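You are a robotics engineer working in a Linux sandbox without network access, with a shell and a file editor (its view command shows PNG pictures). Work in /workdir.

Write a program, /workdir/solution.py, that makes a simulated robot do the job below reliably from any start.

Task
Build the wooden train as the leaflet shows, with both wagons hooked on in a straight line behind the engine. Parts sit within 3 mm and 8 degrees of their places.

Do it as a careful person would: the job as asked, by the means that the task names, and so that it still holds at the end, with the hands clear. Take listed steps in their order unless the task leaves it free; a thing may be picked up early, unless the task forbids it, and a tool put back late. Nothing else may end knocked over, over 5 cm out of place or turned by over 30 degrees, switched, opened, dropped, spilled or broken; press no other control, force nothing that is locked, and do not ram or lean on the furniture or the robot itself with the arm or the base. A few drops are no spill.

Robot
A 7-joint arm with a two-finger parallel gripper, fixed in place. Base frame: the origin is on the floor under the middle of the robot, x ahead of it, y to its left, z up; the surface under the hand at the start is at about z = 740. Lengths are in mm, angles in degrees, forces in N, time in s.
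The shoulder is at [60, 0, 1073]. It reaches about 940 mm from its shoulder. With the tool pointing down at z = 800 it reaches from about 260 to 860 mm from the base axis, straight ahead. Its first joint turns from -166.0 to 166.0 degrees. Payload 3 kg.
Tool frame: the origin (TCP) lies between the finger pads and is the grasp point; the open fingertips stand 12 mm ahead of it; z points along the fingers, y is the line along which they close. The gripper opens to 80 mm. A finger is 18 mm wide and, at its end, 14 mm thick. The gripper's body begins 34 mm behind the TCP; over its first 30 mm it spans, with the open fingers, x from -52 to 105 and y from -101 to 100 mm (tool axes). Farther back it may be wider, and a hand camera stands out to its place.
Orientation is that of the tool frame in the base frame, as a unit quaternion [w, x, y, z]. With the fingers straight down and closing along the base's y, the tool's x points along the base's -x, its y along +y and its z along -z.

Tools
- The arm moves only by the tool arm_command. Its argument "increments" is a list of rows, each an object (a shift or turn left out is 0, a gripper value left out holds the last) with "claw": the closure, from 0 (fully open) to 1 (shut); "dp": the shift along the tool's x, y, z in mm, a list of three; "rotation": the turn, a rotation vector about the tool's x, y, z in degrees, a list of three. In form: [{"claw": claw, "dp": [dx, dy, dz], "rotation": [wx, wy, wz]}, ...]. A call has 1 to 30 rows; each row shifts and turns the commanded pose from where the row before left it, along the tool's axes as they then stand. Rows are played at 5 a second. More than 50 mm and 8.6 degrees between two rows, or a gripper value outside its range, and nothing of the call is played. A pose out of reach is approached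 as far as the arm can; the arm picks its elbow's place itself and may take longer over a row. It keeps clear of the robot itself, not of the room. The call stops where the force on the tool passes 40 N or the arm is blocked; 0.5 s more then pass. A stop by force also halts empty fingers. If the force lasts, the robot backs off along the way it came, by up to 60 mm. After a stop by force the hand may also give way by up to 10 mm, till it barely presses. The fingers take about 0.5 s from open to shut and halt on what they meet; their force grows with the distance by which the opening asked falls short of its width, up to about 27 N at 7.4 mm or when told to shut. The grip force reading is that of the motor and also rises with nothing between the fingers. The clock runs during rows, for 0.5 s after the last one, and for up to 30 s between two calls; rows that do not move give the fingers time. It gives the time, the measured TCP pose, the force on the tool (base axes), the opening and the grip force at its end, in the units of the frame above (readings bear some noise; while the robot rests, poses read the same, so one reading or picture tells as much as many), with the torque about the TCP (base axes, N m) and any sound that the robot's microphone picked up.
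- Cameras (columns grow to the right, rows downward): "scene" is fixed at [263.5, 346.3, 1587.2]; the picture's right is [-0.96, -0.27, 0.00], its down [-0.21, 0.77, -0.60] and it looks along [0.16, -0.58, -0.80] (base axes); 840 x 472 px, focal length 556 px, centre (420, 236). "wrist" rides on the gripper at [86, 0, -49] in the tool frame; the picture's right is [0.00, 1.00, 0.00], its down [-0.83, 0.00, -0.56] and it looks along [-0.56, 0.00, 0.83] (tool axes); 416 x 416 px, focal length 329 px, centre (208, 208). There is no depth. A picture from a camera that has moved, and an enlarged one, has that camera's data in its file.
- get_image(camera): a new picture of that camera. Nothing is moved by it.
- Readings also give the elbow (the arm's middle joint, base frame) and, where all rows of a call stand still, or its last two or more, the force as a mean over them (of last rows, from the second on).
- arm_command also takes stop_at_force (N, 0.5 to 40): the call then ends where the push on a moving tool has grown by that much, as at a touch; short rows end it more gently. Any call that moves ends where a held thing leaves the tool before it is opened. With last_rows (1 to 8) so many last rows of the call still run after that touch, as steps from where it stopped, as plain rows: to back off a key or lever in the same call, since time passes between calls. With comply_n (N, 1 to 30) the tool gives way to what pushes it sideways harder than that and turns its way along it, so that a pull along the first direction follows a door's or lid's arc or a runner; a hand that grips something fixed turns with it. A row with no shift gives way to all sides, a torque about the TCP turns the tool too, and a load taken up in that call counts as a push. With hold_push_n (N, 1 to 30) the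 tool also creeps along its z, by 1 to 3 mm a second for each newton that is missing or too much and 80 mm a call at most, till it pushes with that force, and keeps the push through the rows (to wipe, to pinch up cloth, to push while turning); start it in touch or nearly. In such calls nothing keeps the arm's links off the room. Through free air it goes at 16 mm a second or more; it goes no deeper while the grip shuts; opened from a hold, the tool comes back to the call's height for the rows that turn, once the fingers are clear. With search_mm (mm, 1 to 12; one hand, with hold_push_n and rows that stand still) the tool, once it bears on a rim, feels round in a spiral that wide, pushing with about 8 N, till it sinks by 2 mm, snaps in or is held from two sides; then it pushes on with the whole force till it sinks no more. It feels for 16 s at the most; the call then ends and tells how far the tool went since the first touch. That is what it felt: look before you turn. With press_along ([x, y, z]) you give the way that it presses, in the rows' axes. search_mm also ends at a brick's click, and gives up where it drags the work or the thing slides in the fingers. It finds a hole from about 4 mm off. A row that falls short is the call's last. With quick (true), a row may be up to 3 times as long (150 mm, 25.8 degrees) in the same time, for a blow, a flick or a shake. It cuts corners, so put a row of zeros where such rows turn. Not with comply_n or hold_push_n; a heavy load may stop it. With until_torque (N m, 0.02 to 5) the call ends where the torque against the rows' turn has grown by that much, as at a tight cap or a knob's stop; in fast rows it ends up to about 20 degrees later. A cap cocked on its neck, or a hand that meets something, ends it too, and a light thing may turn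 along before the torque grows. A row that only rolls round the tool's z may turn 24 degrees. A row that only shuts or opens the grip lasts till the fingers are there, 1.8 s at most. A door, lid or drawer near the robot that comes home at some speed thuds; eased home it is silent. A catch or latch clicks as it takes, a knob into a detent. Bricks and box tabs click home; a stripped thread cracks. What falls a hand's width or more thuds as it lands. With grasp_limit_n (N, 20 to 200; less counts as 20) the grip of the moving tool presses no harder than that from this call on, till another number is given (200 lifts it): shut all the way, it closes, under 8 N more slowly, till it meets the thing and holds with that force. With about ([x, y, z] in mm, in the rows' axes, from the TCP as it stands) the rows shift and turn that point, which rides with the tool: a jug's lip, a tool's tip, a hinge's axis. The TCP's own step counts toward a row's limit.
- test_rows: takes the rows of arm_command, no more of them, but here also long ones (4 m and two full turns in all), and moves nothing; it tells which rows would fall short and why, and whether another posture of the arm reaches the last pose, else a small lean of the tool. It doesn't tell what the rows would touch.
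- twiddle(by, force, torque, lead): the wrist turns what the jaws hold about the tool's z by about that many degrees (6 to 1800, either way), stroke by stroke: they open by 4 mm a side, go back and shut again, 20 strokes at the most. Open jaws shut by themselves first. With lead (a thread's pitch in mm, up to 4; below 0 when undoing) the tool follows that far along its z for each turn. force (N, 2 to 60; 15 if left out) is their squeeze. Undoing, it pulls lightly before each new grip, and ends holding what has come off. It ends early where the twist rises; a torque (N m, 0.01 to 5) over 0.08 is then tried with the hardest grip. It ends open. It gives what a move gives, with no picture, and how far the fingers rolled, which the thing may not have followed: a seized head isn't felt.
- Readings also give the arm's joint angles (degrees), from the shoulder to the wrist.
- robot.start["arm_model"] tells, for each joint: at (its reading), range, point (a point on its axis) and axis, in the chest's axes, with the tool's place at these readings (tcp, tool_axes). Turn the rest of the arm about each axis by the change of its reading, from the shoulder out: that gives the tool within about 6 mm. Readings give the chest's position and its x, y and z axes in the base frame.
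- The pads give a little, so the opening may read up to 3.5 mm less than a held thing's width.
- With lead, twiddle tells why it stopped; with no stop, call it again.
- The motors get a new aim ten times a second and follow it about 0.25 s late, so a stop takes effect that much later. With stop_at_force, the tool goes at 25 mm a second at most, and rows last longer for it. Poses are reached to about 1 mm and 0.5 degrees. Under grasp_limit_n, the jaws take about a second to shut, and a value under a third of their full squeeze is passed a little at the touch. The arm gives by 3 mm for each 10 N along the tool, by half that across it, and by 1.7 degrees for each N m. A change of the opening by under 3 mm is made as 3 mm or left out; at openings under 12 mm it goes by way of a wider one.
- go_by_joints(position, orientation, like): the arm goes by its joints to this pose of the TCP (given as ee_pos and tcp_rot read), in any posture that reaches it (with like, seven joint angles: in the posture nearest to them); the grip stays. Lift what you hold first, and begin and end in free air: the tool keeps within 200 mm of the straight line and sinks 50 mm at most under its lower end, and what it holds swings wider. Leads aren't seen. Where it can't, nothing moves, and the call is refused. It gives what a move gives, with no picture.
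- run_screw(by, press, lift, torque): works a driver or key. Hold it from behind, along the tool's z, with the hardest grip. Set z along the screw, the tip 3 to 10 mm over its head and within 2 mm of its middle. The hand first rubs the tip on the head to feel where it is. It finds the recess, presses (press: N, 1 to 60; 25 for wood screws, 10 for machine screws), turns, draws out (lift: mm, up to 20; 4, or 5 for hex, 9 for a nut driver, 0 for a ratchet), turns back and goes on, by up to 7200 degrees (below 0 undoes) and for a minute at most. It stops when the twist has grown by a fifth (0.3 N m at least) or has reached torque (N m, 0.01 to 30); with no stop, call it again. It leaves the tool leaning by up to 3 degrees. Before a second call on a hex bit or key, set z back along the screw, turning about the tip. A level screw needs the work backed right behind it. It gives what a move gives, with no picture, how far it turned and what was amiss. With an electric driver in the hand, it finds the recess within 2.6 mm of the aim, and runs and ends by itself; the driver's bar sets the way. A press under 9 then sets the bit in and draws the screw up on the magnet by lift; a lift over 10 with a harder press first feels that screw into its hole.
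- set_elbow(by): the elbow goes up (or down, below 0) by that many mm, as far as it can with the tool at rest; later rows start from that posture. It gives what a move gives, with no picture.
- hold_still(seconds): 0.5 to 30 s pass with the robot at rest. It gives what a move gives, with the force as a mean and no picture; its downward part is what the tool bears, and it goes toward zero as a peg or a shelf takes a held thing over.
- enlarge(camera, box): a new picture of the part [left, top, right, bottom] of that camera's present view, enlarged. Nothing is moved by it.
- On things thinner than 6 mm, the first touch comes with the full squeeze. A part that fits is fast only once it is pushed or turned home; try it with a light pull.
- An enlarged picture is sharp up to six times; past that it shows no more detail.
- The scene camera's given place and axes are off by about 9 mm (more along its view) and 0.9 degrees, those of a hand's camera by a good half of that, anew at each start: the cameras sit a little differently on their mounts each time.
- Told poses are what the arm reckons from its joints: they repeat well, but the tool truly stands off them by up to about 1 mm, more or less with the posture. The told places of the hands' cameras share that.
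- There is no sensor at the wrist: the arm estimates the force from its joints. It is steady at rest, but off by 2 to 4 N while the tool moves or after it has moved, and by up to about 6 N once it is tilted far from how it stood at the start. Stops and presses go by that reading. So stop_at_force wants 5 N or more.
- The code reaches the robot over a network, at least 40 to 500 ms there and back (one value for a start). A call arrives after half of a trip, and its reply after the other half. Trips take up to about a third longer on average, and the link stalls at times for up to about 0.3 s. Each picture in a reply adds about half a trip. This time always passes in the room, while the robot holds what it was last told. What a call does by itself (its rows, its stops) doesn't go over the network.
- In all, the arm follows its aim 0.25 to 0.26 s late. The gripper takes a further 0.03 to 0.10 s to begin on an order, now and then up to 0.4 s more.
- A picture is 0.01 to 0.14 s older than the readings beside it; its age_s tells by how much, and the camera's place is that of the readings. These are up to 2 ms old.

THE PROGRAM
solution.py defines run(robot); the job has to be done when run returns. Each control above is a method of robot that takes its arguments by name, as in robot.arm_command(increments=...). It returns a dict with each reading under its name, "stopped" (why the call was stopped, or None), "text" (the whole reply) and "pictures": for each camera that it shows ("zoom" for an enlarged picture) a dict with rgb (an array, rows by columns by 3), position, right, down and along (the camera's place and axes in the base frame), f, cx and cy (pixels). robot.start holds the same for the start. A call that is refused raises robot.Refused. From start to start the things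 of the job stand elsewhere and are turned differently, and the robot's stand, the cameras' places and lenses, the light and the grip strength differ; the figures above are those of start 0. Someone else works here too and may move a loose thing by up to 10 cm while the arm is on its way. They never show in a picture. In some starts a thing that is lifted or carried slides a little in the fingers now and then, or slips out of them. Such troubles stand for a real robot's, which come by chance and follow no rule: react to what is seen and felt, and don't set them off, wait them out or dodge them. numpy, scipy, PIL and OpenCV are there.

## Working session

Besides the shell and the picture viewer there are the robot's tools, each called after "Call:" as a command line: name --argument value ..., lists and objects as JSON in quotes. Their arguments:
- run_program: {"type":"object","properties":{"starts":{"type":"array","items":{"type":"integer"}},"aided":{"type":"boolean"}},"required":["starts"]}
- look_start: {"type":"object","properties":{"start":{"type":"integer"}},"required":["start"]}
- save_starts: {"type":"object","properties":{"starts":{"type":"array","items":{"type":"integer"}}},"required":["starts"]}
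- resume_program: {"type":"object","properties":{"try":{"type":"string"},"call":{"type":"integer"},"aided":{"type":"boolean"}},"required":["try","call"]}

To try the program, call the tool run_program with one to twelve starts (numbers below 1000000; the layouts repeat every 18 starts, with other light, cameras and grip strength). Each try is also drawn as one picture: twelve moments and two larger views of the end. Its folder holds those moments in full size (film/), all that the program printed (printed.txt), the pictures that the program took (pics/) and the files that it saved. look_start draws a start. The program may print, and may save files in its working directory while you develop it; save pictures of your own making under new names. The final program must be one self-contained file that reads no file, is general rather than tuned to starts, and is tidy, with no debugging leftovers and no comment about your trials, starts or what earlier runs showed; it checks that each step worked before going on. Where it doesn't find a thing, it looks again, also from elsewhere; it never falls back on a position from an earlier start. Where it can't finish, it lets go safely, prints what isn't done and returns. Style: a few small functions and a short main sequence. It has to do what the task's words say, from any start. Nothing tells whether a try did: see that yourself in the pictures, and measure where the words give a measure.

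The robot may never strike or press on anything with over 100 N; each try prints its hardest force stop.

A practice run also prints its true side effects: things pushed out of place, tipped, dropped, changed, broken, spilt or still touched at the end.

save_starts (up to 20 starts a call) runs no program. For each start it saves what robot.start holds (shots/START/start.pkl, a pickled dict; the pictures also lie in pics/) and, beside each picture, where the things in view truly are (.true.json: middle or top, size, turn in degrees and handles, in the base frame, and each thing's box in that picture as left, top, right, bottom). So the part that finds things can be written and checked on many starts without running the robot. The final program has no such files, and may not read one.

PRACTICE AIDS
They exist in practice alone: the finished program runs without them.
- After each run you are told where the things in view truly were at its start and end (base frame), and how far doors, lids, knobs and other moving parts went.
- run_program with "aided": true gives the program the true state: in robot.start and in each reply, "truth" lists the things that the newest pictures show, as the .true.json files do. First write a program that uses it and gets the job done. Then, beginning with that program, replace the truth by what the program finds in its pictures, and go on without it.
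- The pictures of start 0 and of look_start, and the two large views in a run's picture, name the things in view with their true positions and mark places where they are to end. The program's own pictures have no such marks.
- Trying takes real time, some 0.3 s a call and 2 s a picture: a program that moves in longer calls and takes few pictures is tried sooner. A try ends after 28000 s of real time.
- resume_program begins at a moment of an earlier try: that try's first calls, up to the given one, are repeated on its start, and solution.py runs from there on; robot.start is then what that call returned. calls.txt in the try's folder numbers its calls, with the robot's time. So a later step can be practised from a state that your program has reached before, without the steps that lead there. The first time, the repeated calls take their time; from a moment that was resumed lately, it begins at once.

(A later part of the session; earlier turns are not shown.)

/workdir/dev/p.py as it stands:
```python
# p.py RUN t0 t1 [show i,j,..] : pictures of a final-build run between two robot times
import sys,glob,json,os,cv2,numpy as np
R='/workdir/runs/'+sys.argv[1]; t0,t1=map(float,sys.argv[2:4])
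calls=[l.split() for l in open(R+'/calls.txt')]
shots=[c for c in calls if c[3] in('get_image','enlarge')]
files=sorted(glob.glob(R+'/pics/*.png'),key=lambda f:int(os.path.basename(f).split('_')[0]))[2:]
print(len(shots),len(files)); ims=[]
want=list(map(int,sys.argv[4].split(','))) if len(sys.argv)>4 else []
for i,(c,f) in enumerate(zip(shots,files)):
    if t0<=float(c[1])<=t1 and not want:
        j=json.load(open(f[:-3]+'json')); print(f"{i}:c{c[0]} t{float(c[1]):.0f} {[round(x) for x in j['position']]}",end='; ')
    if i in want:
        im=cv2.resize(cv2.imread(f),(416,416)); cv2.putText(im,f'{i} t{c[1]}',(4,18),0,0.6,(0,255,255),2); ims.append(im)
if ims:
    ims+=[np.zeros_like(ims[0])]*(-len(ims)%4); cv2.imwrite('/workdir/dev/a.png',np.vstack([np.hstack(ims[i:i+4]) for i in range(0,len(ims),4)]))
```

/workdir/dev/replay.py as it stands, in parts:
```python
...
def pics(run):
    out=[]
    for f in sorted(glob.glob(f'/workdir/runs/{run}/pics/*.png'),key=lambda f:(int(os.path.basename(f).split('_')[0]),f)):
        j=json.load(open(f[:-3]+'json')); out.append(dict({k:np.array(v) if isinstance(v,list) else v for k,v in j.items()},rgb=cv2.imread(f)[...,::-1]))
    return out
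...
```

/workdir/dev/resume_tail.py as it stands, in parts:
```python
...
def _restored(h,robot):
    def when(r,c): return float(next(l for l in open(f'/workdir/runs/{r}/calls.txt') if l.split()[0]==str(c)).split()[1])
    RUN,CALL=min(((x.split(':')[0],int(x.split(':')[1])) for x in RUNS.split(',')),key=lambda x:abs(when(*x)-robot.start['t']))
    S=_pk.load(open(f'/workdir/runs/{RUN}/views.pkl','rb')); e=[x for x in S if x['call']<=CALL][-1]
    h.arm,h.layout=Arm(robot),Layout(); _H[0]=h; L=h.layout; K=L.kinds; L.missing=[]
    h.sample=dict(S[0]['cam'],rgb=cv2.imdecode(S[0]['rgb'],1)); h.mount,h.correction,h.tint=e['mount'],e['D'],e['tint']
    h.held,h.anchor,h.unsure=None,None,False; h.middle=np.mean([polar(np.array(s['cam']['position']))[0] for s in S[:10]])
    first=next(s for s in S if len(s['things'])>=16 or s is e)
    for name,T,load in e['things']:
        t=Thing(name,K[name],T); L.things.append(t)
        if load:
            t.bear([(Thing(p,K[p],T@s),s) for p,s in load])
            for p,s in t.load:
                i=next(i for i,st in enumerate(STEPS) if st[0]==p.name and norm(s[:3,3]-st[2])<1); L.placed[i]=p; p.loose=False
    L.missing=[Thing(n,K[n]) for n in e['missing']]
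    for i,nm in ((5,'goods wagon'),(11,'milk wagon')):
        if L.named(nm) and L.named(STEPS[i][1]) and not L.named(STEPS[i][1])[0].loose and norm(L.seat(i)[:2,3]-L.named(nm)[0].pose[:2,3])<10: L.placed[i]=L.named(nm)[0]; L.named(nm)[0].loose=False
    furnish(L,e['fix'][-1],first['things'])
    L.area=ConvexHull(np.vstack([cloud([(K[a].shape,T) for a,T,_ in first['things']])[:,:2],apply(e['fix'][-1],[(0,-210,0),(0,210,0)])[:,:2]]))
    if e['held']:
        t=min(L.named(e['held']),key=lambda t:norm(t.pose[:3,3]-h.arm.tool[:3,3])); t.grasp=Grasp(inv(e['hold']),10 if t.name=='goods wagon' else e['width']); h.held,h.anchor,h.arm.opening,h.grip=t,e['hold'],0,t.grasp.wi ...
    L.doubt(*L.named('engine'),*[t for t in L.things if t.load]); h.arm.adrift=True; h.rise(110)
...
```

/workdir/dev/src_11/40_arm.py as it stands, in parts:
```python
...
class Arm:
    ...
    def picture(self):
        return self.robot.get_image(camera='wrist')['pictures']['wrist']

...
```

View /workdir/dev/b.png

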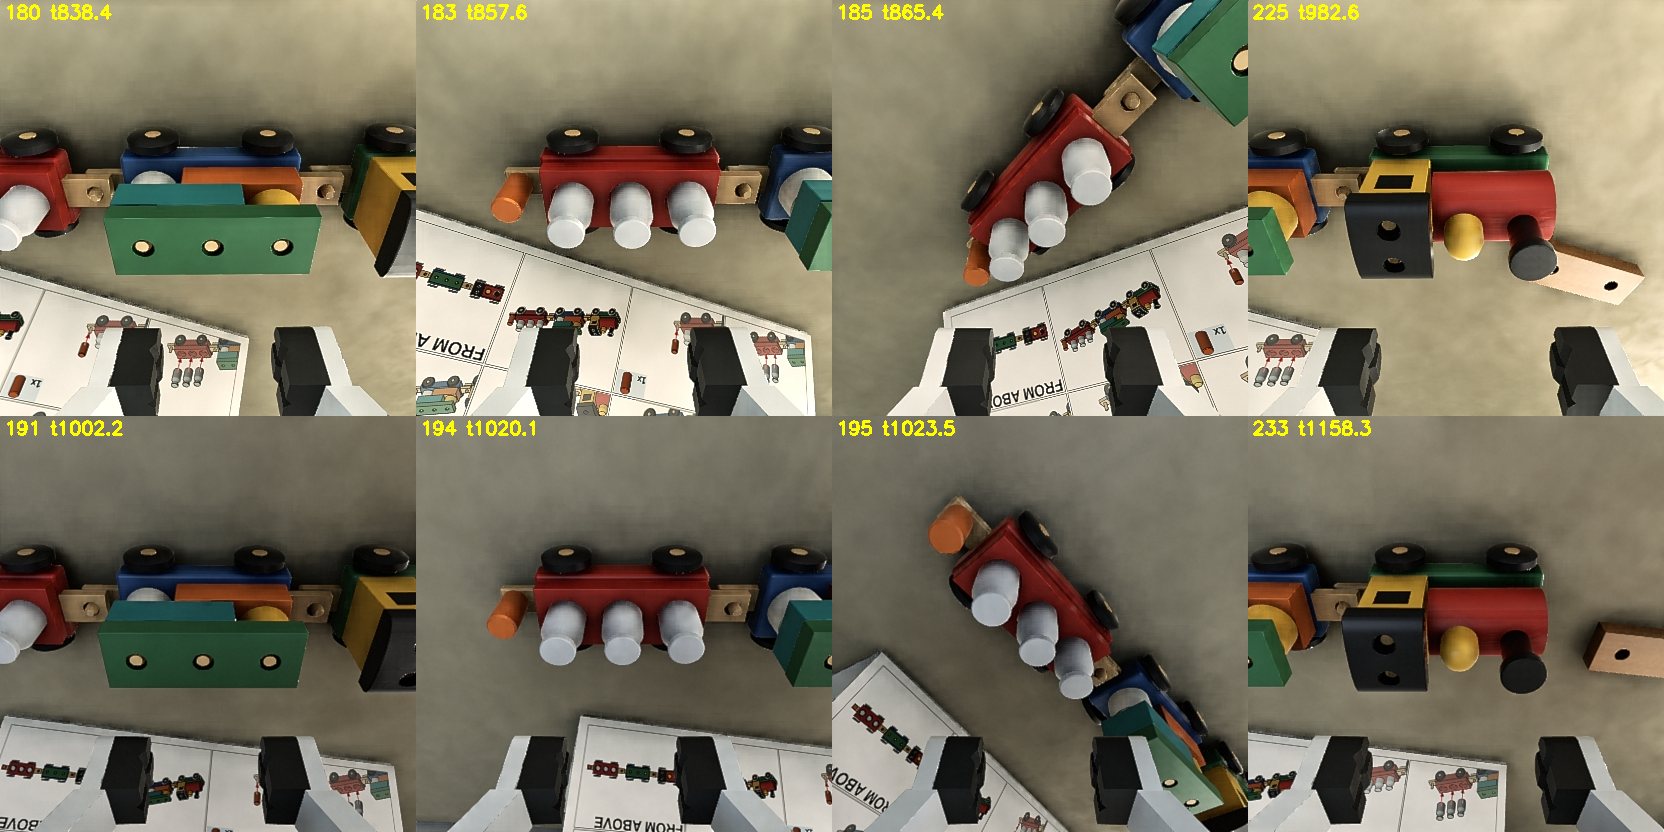

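Call:
run_program --starts '[135,136,137,138,139,140]'

```text
start 135: the program ran to its end; ended at 826 s after 496 calls; force stops 0; side effects: none; picture: runs/096_start135/film.png
truly, at the start (base frame, mm): toy engine middle [665.0, -37.0, 787.0], turned -112.0 degrees; red boiler block middle [449.0, 19.0, 760.0], turned -151.0 degrees; black chimney middle [830.0, -59.0, 762.0], turned -171.0 degrees; yellow steam dome middle [610.0, 115.0, 757.0], turned -82.0 degrees; yellow cab block middle [790.0, -115.0, 762.0], turned -77.0 degrees; black cab roof middle [519.0, -88.0, 748.0], turned -85.0 degrees; goods wagon middle [686.0, -471.0, 788.0], turned -92.0 degrees; orange long block middle [478.0, -389.0, 751.0], turned -2.0 degrees; white round block middle [675.0, -192.0, 751.0], turned 177.0 degrees; teal long block middle [784.0, 23.0, 751.0], turned 150.0 degrees; yellow round block middle [515.0, -487.0, 751.0], turned 140.0 degrees; green plank middle [508.0, 123.0, 746.0], turned 19.0 degrees; milk wagon middle [601.0, -513.0, 767.0], turned -96.0 degrees; toy milk churn middle [774.0, -172.0, 763.0], turned -71.0 degrees; toy milk churn middle [442.0, -180.0, 763.0], turned -147.0 degrees; toy milk churn middle [425.0, -481.0, 763.0], turned 5.0 degrees
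truly, at the end (base frame, mm): toy engine middle [664.0, -38.0, 787.0], turned -111.0 degrees; red boiler block middle [676.0, -7.0, 790.0], turned -111.0 degrees; black chimney middle [682.0, 8.0, 818.0], turned -180.0 degrees; yellow steam dome middle [669.0, -22.0, 813.0], turned -102.0 degrees; yellow cab block middle [656.0, -59.0, 792.0], turned -111.0 degrees; black cab roof middle [656.0, -60.0, 821.0], turned -111.0 degrees; goods wagon middle [616.0, -169.0, 788.0], turned -110.0 degrees; orange long block middle [622.0, -152.0, 781.0], turned 70.0 degrees; white round block middle [603.0, -203.0, 781.0], turned 93.0 degrees; teal long block middle [609.0, -187.0, 803.0], turned -110.0 degrees; green plank middle [615.0, -169.0, 820.0], turned 70.0 degrees; milk wagon middle [563.0, -315.0, 767.0], turned -110.0 degrees; toy milk churn middle [550.0, -350.0, 793.0], turned -84.0 degrees; toy milk churn middle [576.0, -280.0, 793.0], turned -152.0 degrees; toy milk churn middle [563.0, -315.0, 793.0], turned 31.0 degrees; orange tail lamp middle [536.0, -388.0, 776.0], turned -161.0 degrees
The dome leans by 7.7 degrees.
The dome leans by 5.1 degrees.
The chimney leans by 7.9 degrees.
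The dome leans by 5.7 degrees.
The chimney leans by 2.8 degrees.
The train is built.

start 136: the program ran to its end; ended at 1465 s after 810 calls; force stops 0; side effects: none; picture: runs/096_start136/film.png
truly, at the start (base frame, mm): toy engine middle [559.0, -110.0, 787.0], turned -80.0 degrees; red boiler block middle [671.0, -103.0, 760.0], turned 133.0 degrees; black chimney middle [379.0, 77.0, 762.0], turned -39.0 degrees; yellow steam dome middle [668.0, -1.0, 757.0], turned -5.0 degrees; yellow cab block middle [427.0, -159.0, 762.0], turned -47.0 degrees; black cab roof middle [507.0, 171.0, 748.0], turned -77.0 degrees; goods wagon middle [674.0, -544.0, 788.0], turned -102.0 degrees; orange long block middle [573.0, -281.0, 751.0], turned -140.0 degrees; white round block middle [695.0, -289.0, 751.0], turned -100.0 degrees; teal long block middle [501.0, 36.0, 751.0], turned 22.0 degrees; yellow round block middle [331.0, -448.0, 751.0], turned 15.0 degrees; green plank middle [315.0, -82.0, 746.0], turned 87.0 degrees; milk wagon middle [429.0, -565.0, 767.0], turned -79.0 degrees; toy milk churn middle [455.0, -38.0, 763.0], turned -90.0 degrees; toy milk churn middle [344.0, -267.0, 763.0], turned 94.0 degrees; toy milk churn middle [579.0, -353.0, 763.0], turned -180.0 degrees
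truly, at the end (base frame, mm): toy engine middle [560.0, -117.0, 787.0], turned -80.0 degrees; red boiler block middle [553.0, -85.0, 790.0], turned 101.0 degrees; black chimney middle [550.0, -69.0, 818.0], turned 158.0 degrees; yellow steam dome middle [556.0, -102.0, 813.0], turned -52.0 degrees; yellow cab block middle [564.0, -140.0, 792.0], turned -80.0 degrees; black cab roof middle [565.0, -140.0, 821.0], turned -80.0 degrees; goods wagon middle [585.0, -255.0, 788.0], turned -79.0 degrees; orange long block middle [581.0, -238.0, 781.0], turned -79.0 degrees; toy engine front wheel middle [550.0, -67.0, 757.0], turned to 22.6 degrees (shut 0.0, open 360.0); toy engine rear wheel middle [564.0, -140.0, 757.0], turned to 27.2 degrees (shut 0.0, open 360.0); goods wagon front wheel middle [578.0, -220.0, 757.0], turned to 15.9 degrees (shut 0.0, open 360.0); peg holder middle [590.0, 75.0, 748.0], turned -90.0 degrees; milk wagon front wheel middle [606.0, -372.0, 757.0], turned to 6.2 degrees (shut 0.0, open 360.0); leaflet middle [846.0, -308.0, 873.0], turned -93.0 degrees
truly, parts that move: toy engine front wheel turns from 0 (shut) to 360 (open) degrees: 22.6 at the start, 22.6 to 22.6 on the way, 22.6 at the end; toy engine rear wheel turns from 0 (shut) to 360 (open) degrees: 27.2 at the start, 27.2 to 27.2 on the way, 27.2 at the end; goods wagon front wheel turns from 0 (shut) to 360 (open) degrees: 15.9 at the start, 15.9 to 15.9 on the way, 15.9 at the end; milk wagon front wheel turns from 0 (shut) to 360 (open) degrees: 6.2 at the start, 6.2 to 6.2 on the way, 6.2 at the end
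Trouble: the arm stopped: stopped in row 5: the held thing left the tool; the commanded pose is now the measured one.
Trouble: the dome is not in its seat.
Trouble: the chimney is not in its seat.
Trouble: the arm stopped: stopped in row 12: the held thing left the tool; the commanded pose is now the measured one.
Trouble: the arm stopped: stopped in row 9: the held thing left the tool; the commanded pose is now the measured one.
The dome leans by 8.1 degrees.
The dome leans by 5.5 degrees.
The chimney leans by 7.6 degrees.
The dome leans by 5.1 degrees.
The chimney leans by 1.7 degrees.
The train is built.

start 137: the program ran to its end; ended at 1151 s after 623 calls; force stops 0; side effects: none; picture: runs/096_start137/film.png
truly, at the start (base frame, mm): toy engine middle [565.0, -132.0, 787.0], turned -87.0 degrees; red boiler block middle [407.0, -211.0, 760.0], turned 80.0 degrees; black chimney middle [321.0, -11.0, 762.0], turned -66.0 degrees; yellow steam dome middle [418.0, 53.0, 757.0], turned -26.0 degrees; yellow cab block middle [516.0, 40.0, 762.0], turned -69.0 degrees; black cab roof middle [354.0, 87.0, 748.0], turned 47.0 degrees; goods wagon middle [601.0, -622.0, 788.0], turned -97.0 degrees; orange long block middle [712.0, -140.0, 751.0], turned 87.0 degrees; white round block middle [538.0, -356.0, 751.0], turned -118.0 degrees; teal long block middle [426.0, -67.0, 751.0], turned 12.0 degrees; yellow round block middle [476.0, -246.0, 751.0], turned -157.0 degrees; green plank middle [312.0, -171.0, 746.0], turned -104.0 degrees; milk wagon middle [489.0, -580.0, 767.0], turned -84.0 degrees; toy milk churn middle [418.0, -325.0, 763.0], turned -129.0 degrees; toy milk churn middle [355.0, -372.0, 763.0], turned 89.0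 degrees; toy milk churn middle [611.0, -317.0, 763.0], turned -122.0 degrees
truly, at the end (base frame, mm): toy engine middle [565.0, -134.0, 787.0], turned -87.0 degrees; red boiler block middle [565.0, -101.0, 790.0], turned 93.0 degrees; black chimney middle [564.0, -84.0, 818.0], turned -61.0 degrees; yellow steam dome middle [565.0, -117.0, 813.0], turned -56.0 degrees; yellow cab block middle [567.0, -156.0, 792.0], turned -87.0 degrees; black cab roof middle [567.0, -156.0, 821.0], turned -88.0 degrees; goods wagon middle [572.0, -273.0, 788.0], turned -88.0 degrees; orange long block middle [570.0, -256.0, 781.0], turned 92.0 degrees; white round block middle [573.0, -311.0, 781.0], turned -100.0 degrees; teal long block middle [573.0, -292.0, 803.0], turned -88.0 degrees; yellow round block middle [570.0, -236.0, 803.0], turned -114.0 degrees; green plank middle [572.0, -273.0, 820.0], turned -87.0 degrees; milk wagon middle [577.0, -428.0, 767.0], turned -88.0 degrees; toy milk churn middle [576.0, -391.0, 793.0], turned -133.0 degrees; toy milk churn middle [576.0, -428.0, 793.0], turned 105.0 degrees; toy milk churn middle [578.0, -466.0, 793.0], turned -13.0 degrees
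Trouble: the arm stopped: stopped in row 11: the held thing left the tool; the commanded pose is now the measured one.
The dome leans by 8.1 degrees.
The dome leans by 4.4 degrees.
The chimney leans by 8.2 degrees.
The dome leans by 4.8 degrees.
The chimney leans by 1.7 degrees.
The train is built.

start 138: the program ran to its end; ended at 1144 s after 641 calls; force stops 0; side effects: none; picture: runs/096_start138/film.png
truly, at the start (base frame, mm): toy engine middle [309.0, 559.0, 787.0], turned -51.0 degrees; red boiler block middle [142.0, 491.0, 760.0], turned -111.0 degrees; black chimney middle [411.0, 701.0, 762.0], turned 142.0 degrees; yellow steam dome middle [65.0, 672.0, 757.0], turned -108.0 degrees; yellow cab block middle [327.0, 793.0, 762.0], turned 1.0 degrees; black cab roof middle [261.0, 463.0, 748.0], turned -123.0 degrees; goods wagon middle [777.0, 333.0, 788.0], turned -72.0 degrees; orange long block middle [184.0, 674.0, 751.0], turned -91.0 degrees; white round block middle [446.0, 547.0, 751.0], turned 172.0 degrees; teal long block middle [95.0, 601.0, 751.0], turned -172.0 degrees; yellow round block middle [363.0, 239.0, 751.0], turned -89.0 degrees; green plank middle [308.0, 387.0, 746.0], turned -121.0 degrees; milk wagon middle [497.0, 260.0, 767.0], turned -55.0 degrees; toy milk churn middle [204.0, 553.0, 763.0], turned -128.0 degrees; toy milk churn middle [579.0, 483.0, 763.0], turned -108.0 degrees; toy milk churn middle [553.0, 389.0, 763.0], turned 118.0 degrees
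truly, at the end (base frame, mm): toy engine middle [307.0, 561.0, 787.0], turned -51.0 degrees; red boiler block middle [287.0, 587.0, 790.0], turned -51.0 degrees; black chimney middle [276.0, 601.0, 818.0], turned 158.0 degrees; yellow steam dome middle [297.0, 575.0, 813.0], turned -124.0 degrees; yellow cab block middle [321.0, 543.0, 792.0], turned 130.0 degrees; black cab roof middle [321.0, 544.0, 821.0], turned -51.0 degrees; goods wagon middle [394.0, 455.0, 788.0], turned -51.0 degrees; orange long block middle [383.0, 468.0, 781.0], turned -51.0 degrees; white round block middle [418.0, 426.0, 781.0], turned 112.0 degrees; teal long block middle [406.0, 440.0, 803.0], turned 129.0 degrees; yellow round block middle [372.0, 483.0, 803.0], turned -62.0 degrees; green plank middle [395.0, 454.0, 820.0], turned -51.0 degrees; milk wagon middle [491.0, 336.0, 767.0], turned -51.0 degrees; toy milk churn middle [515.0, 307.0, 793.0], turned -170.0 degrees; toy milk churn middle [491.0, 336.0, 793.0], turned -115.0 degrees; toy milk churn middle [468.0, 364.0, 793.0], turned 109.0 degrees
Trouble: the arm stopped: stopped in row 5: the held thing left the tool; the commanded pose is now the measured one.
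Trouble: the arm stopped: stopped in row 4: the held thing left the tool; the commanded pose is now the measured one.
Trouble: the arm stopped: stopped in row 6: the held thing left the tool; the commanded pose is now the measured one.
Trouble: the arm stopped: stopped in row 5: the held thing left the tool; the commanded pose is now the measured one.
The dome leans by 7.9 degrees.
The dome leans by 4.6 degrees.
The chimney leans by 8.0 degrees.
The dome leans by 5.1 degrees.
The chimney leans by 2.2 degrees.
The train is built.

start 139: the program ran to its end; ended at 1331 s after 708 calls; force stops 0; side effects: none; picture: runs/096_start139/film.png
truly, at the start (base frame, mm): toy engine middle [546.0, 402.0, 787.0], turned -41.0 degrees; red boiler block middle [418.0, 465.0, 760.0], turned 121.0 degrees; black chimney middle [595.0, 475.0, 762.0], turned -76.0 degrees; yellow steam dome middle [322.0, 632.0, 757.0], turned 115.0 degrees; yellow cab block middle [560.0, 571.0, 762.0], turned 168.0 degrees; black cab roof middle [454.0, 291.0, 748.0], turned 175.0 degrees; goods wagon middle [875.0, 118.0, 788.0], turned -50.0 degrees; orange long block middle [245.0, 354.0, 751.0], turned -149.0 degrees; white round block middle [363.0, 360.0, 751.0], turned -49.0 degrees; teal long block middle [756.0, 300.0, 751.0], turned -111.0 degrees; yellow round block middle [485.0, 106.0, 751.0], turned 60.0 degrees; green plank middle [234.0, 525.0, 746.0], turned -71.0 degrees; milk wagon middle [759.0, 108.0, 767.0], turned -43.0 degrees; toy milk churn middle [619.0, 34.0, 763.0], turned 165.0 degrees; toy milk churn middle [735.0, 26.0, 763.0], turned 54.0 degrees; toy milk churn middle [619.0, 259.0, 763.0], turned 114.0 degrees
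truly, at the end (base frame, mm): toy engine middle [550.0, 399.0, 787.0], turned -42.0 degrees; red boiler block middle [525.0, 422.0, 790.0], turned 140.0 degrees; black chimney middle [512.0, 433.0, 818.0], turned -58.0 degrees; yellow steam dome middle [538.0, 412.0, 813.0], turned -145.0 degrees; yellow cab block middle [566.0, 385.0, 792.0], turned 138.0 degrees; black cab roof middle [567.0, 384.0, 821.0], turned 138.0 degrees; goods wagon middle [656.0, 308.0, 788.0], turned -41.0 degrees; toy engine front wheel middle [511.0, 433.0, 757.0], turned to 16.7 degrees (shut 0.0, open 360.0); toy engine rear wheel middle [567.0, 384.0, 757.0], turned to 18.3 degrees (shut 0.0, open 360.0); peg holder middle [399.0, 576.0, 748.0], turned -45.0 degrees; leaflet middle [858.0, 452.0, 873.0], turned -44.0 degrees
truly, parts that move: toy engine front wheel turns from 0 (shut) to 360 (open) degrees: 16.7 at the start, 16.7 to 16.7 on the way, 16.7 at the end; toy engine rear wheel turns from 0 (shut) to 360 (open) degrees: 18.3 at the start, 18.3 to 18.3 on the way, 18.3 at the end
Trouble: the dome does not go into its seat.
Trouble: the arm stopped: stopped in row 10: the held thing left the tool; the commanded pose is now the measured one.
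Trouble: the dome is not in its seat.
The dome leans by 6.9 degrees.
The dome leans by 5.5 degrees.
The chimney leans by 8.1 degrees.
The dome leans by 5.4 degrees.
The chimney leans by 2.1 degrees.
The train is built.

start 140: the program ran to its end; ended at 1855 s after 910 calls; force stops 0; side effects: none; picture: runs/096_start140/film.png
truly, at the start (base frame, mm): toy engine middle [455.0, 467.0, 787.0], turned -41.0 degrees; red boiler block middle [158.0, 596.0, 760.0], turned -140.0 degrees; black chimney middle [257.0, 713.0, 762.0], turned -18.0 degrees; yellow steam dome middle [384.0, 541.0, 757.0], turned -140.0 degrees; yellow cab block middle [314.0, 554.0, 762.0], turned 26.0 degrees; black cab roof middle [341.0, 461.0, 748.0], turned 32.0 degrees; goods wagon middle [722.0, 156.0, 788.0], turned -40.0 degrees; orange long block middle [492.0, 548.0, 751.0], turned -54.0 degrees; white round block middle [209.0, 521.0, 751.0], turned -169.0 degrees; teal long block middle [391.0, 352.0, 751.0], turned 162.0 degrees; yellow round block middle [596.0, 524.0, 751.0], turned -149.0 degrees; green plank middle [286.0, 329.0, 746.0], turned -41.0 degrees; milk wagon middle [605.0, 46.0, 767.0], turned -70.0 degrees; toy milk churn middle [521.0, 246.0, 763.0], turned -137.0 degrees; toy milk churn middle [457.0, 245.0, 763.0], turned 129.0 degrees; toy milk churn middle [499.0, 152.0, 763.0], turned -88.0 degrees
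truly, at the end (base frame, mm): toy engine middle [450.0, 472.0, 787.0], turned -41.0 degrees; red boiler block middle [425.0, 494.0, 790.0], turned 141.0 degrees; black chimney middle [411.0, 505.0, 818.0], turned -44.0 degrees; yellow steam dome middle [438.0, 483.0, 813.0], turned 76.0 degrees; yellow cab block middle [467.0, 458.0, 792.0], turned -41.0 degrees; black cab roof middle [468.0, 457.0, 821.0], turned 139.0 degrees; goods wagon middle [556.0, 384.0, 788.0], turned -40.0 degrees; orange long block middle [543.0, 396.0, 781.0], turned -40.0 degrees; teal long block middle [570.0, 372.0, 803.0], turned -40.0 degrees; green plank middle [557.0, 384.0, 820.0], turned -40.0 degrees; milk wagon middle [673.0, 285.0, 767.0], turned -41.0 degrees; toy milk churn middle [646.0, 309.0, 793.0], turned 170.0 degrees; toy engine front wheel middle [411.0, 506.0, 757.0], turned to -22.4 degrees (shut 0.0, open 360.0); toy engine rear wheel middle [467.0, 457.0, 757.0], turned to -24.2 degrees (shut 0.0, open 360.0); goods wagon front wheel middle [528.0, 407.0, 757.0], turned to -83.0 degrees (shut 0.0, open 360.0); peg holder middle [329.0, 647.0, 748.0], turned -45.0 degrees
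truly, parts that move: toy engine front wheel turns from 0 (shut) to 360 (open) degrees: -22.4 at the start, -22.4 to -22.4 on the way, -22.4 at the end; toy engine rear wheel turns from 0 (shut) to 360 (open) degrees: -24.2 at the start, -24.2 to -24.2 on the way, -24.2 at the end; goods wagon front wheel turns from 0 (shut) to 360 (open) degrees: -83 at the start, -83 to -83 on the way, -83 at the end
Trouble: the dome is not where it was.
Trouble: the dome is not where it was.
Trouble: the arm stopped: stopped in row 4: the held thing left the tool; the commanded pose is now the measured one.
Trouble: the churn is not in its seat.
Trouble: the milk wagon is not hooked on in line.
The dome leans by 8.2 degrees.
The dome leans by 5.2 degrees.
The chimney leans by 7.7 degrees.
The dome leans by 5.0 degrees.
The chimney leans by 2.1 degrees.
The train is built.
```

```bash
cd /workdir && cat > dev/ends.py <<'EOF'
# ends.py RUN,RUN,.. : the last inspection picture of each vehicle
import sys,glob,json,os,cv2,numpy as np,re
rows=[]
for run in sys.argv[1].split(','):
    R='/workdir/runs/'+run
    files=sorted(glob.glob(R+'/pics/*.png'),key=lambda f:int(os.path.basename(f).split('_')[0]))[2:]
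    calls=[l.split() for l in open(R+'/calls.txt')]
    shots=[c for c in calls if c[3] in('get_image','enlarge')]
    info=[]
    for c,f in zip(shots,files):
        j=json.load(open(f[:-3]+'json')); p=np.array(j['position']); a=np.array(j['along'])
        if 'wrist' in f and 955<p[2]<975:
            info.append((float(c[1]),f,p+a*(790-p[2])/a[2]))
    eng=info[-1][2]
    d=lambda e:np.linalg.norm(e[2][:2]-eng[:2])
    milk=[e for e in info if 260<d(e)<330][-3:]
    goods=[e for e in info if 115<d(e)<165][-3:]
    pick=[milk[0],milk[1],goods[0],info[-3]]
    ims=[]
    for t,f,_ in pick:
        im=cv2.resize(cv2.imread(f),(416,416))[40:340]; cv2.putText(im,f'{run[-3:]} t{t:.0f}',(4,18),0,0.6,(0,255,255),2); ims.append(im)
    rows.append(np.hstack(ims))
cv2.imwrite(sys.argv[2],np.vstack(rows))
EOF
python3 dev/ends.py 096_start135,096_start136,096_start137,096_start138,096_start139 dev/e1.png; python3 dev/ends.py 096_start140,095_start130,095_start132,095_start133,095_start134 dev/e2.png
```

```text
(no output)
```

View /workdir/dev/e1.png

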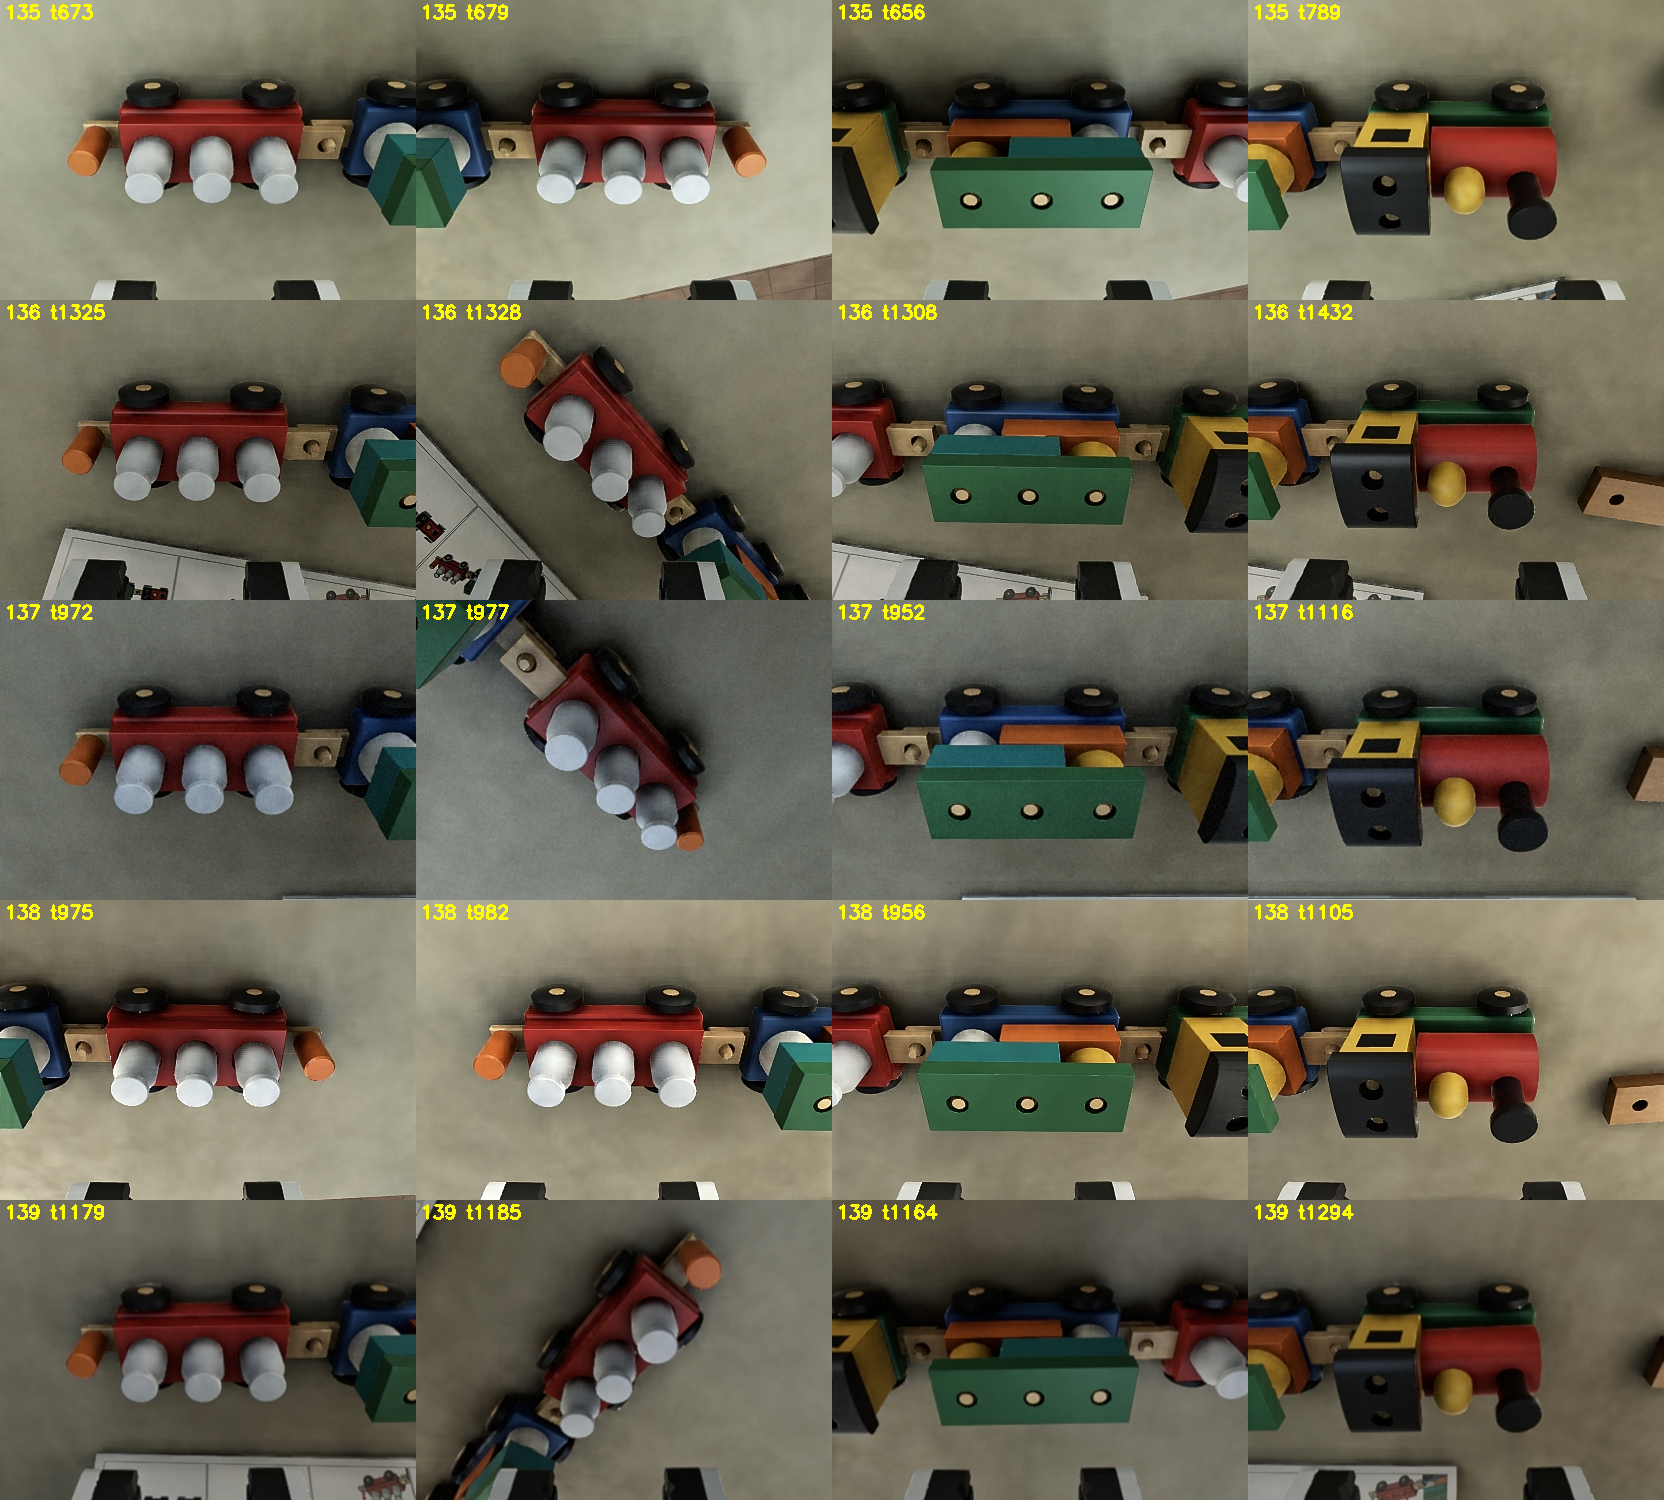

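View /workdir/dev/e2.png

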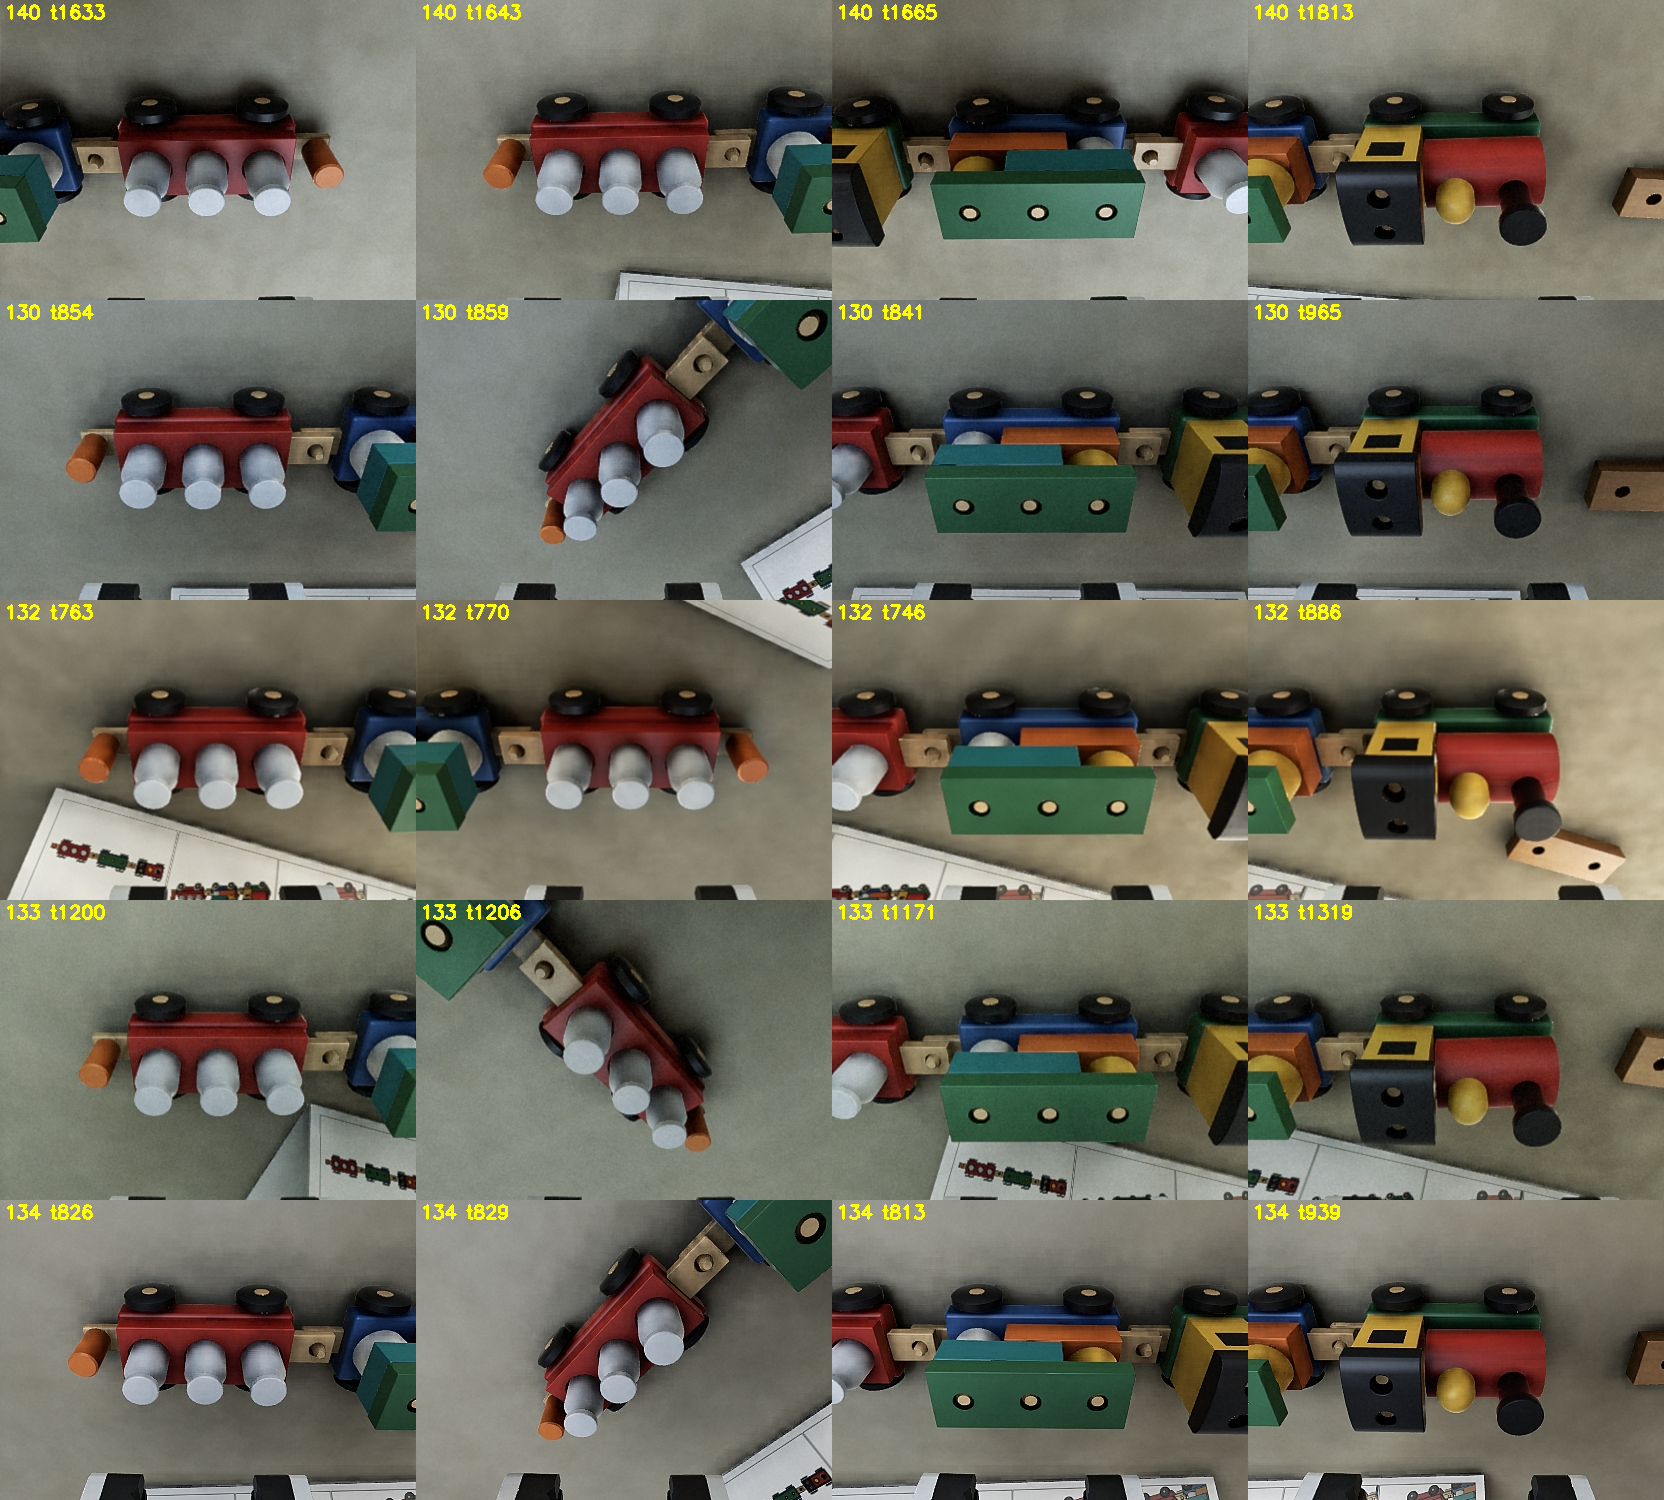

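View /workdir/runs/096_start140/film.png

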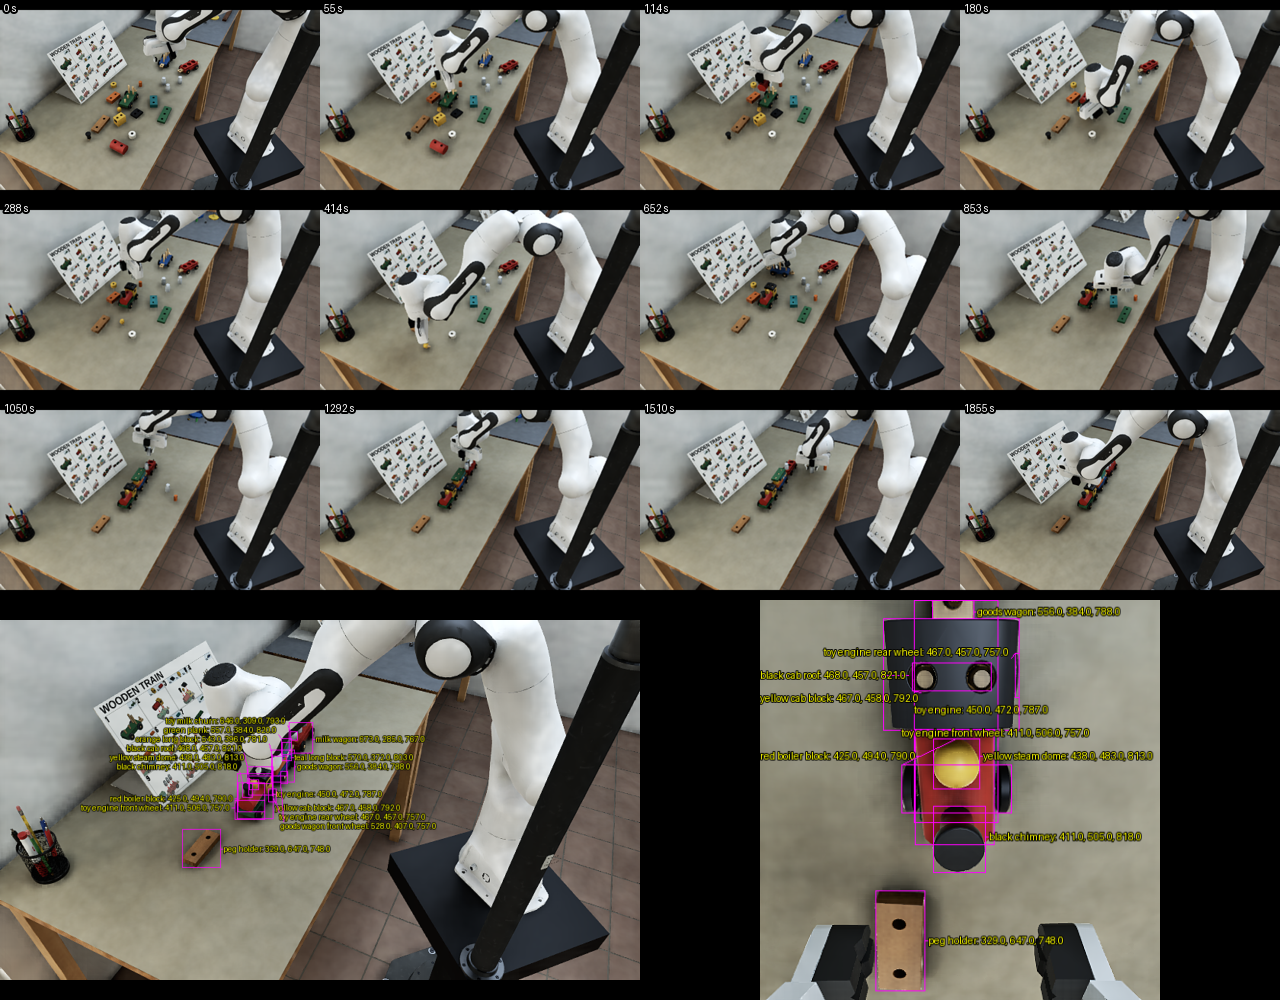

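```bash
cd /workdir && cat runs/09[56]_start*/printed.txt | grep -c "left the tool"; for r in runs/09[56]_start*; do echo $r $(grep -c "left the tool" $r/printed.txt) $(cmp $r/solution.py solution.py && echo same); done; python3 dev/p.py 096_start140 1150 1640 | tr ';' '\n' | awk '{printf "%s %s %s%s%s; ", $1,$2,$3,$4,$5}'
```

```text
14
runs/095_start129 0 same
runs/095_start130 0 same
runs/095_start131 2 same
runs/095_start132 0 same
runs/095_start133 1 same
runs/095_start134 1 same
runs/096_start135 0 same
runs/096_start136 3 same
runs/096_start137 1 same
runs/096_start138 4 same
runs/096_start139 1 same
runs/096_start140 1 same
349 349 ; 207:c544 t1152 [376,276,866]; 208:c546 t1156 [624,326,918]; 209:c548 t1159 [623,326,852]; 210:c550 t1163 [624,327,834]; 211:c553 t1167 [624,327,900]; 212:c558 t1180 [450,199,903]; 213:c560 t1183 [451,202,847]; 214:c564 t1189 [452,204,873]; 215:c566 t1194 [796,181,935]; 216:c568 t1196 [796,181,871]; 217:c570 t1200 [796,180,846]; 218:c573 t1204 [796,180,919]; 219:c575 t1210 [364,391,963]; 220:c578 t1220 [518,569,964]; 221:c580 t1226 [461,363,963]; 222:c583 t1240 [596,195,965]; 223:c585 t1244 [692,169,964]; 224:c587 t1252 [651,402,964]; 225:c591 t1267 [634,472,964]; 226:c594 t1277 [484,291,963]; 227:c596 t1280 [441,381,963]; 228:c599 t1290 [693,238,946]; 229:c601 t1292 [693,239,892]; 230:c605 t1299 [694,239,898]; 231:c607 t1305 [510,176,865]; 232:c609 t1307 [509,176,825]; 233:c611 t1310 [509,176,805]; 234:c614 t1314 [509,176,885]; 235:c618 t1322 [738,230,946]; 236:c620 t1324 [737,231,893]; 237:c624 t1331 [738,232,899]; 238:c626 t1335 [673,97,882]; 239:c628 t1337 [672,98,843]; 240:c630 t1340 [673,97,823]; 241:c633 t1344 [673,97,903]; 242:c637 t1351 [730,181,946]; 243:c639 t1353 [729,182,893]; 244:c643 t1360 [729,183,900]; 245:c645 t1363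 [701,26,882]; 246:c647 t1366 [704,14,830]; 247:c649 t1370 [704,14,809]; 248:c652 t1374 [703,13,889]; 249:c656 t1384 [665,291,921]; 250:c658 t1387 [665,292,866]; 251:c662 t1394 [666,292,877]; 252:c664 t1398 [560,135,875]; 253:c666 t1400 [560,134,835]; 254:c668 t1403 [561,134,814]; 255:c671 t1407 [560,135,892]; 256:c676 t1420 [737,231,910]; 257:c678 t1423 [738,231,856]; 258:c682 t1430 [738,231,859]; 259:c684 t1434 [691,376,944]; 260:c686 t1438 [739,228,835]; 261:c688 t1441 [739,228,813]; 262:c691 t1446 [739,228,880]; 263:c693 t1452 [634,474,965]; 264:c695 t1459 [480,294,965]; 265:c697 t1463 [438,386,965]; 266:c700 t1470 [511,191,916]; 267:c702 t1473 [514,192,861]; 268:c704 t1475 [517,193,861]; 269:c706 t1476 [520,193,861]; 270:c710 t1484 [522,193,867]; 271:c712 t1487 [673,227,936]; 272:c714 t1490 [673,227,870]; 273:c716 t1494 [674,227,851]; 274:c719 t1498 [674,227,918]; 275:c723 t1504 [687,117,915]; 276:c725 t1507 [688,118,861]; 277:c729 t1514 [688,118,867]; 278:c731 t1517 [750,248,935]; 279:c733 t1520 [750,247,870]; 280:c735 t1523 [750,247,852]; 281:c738 t1527 [750,248,919]; 282:c743 t1540 [630,178,916]; 283:c745 t1543 [630,178,860]; 284:c749 t1550 [631,179,867]; 285:c751 t1554 [625,327,919]; 286:c753 t1558 [624,327,853]; 287:c755 t1562 [624,326,835]; 288:c758 t1566 [624,327,902]; 289:c762 t1572 [560,136,902]; 290:c764 t1575 [560,136,847]; 291:c768 t1582 [560,136,872]; 292:c770 t1586 [620,331,935]; 293:c772 t1588 [664,291,870]; 294:c774 t1593 [665,291,846]; 295:c777 t1596 [665,291,919]; 296:c780 t1604 [362,393,964]; 297:c783 t1614 [515,572,964]; 298:c785 t1620 [457,366,963]; 299:c787 t1633 [751,374,964];   ; 
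```

```bash
cd /workdir && python3 dev/p.py 096_start140 0 0 211,218,222,223,224,225,228,257
```

```text
349 349
```

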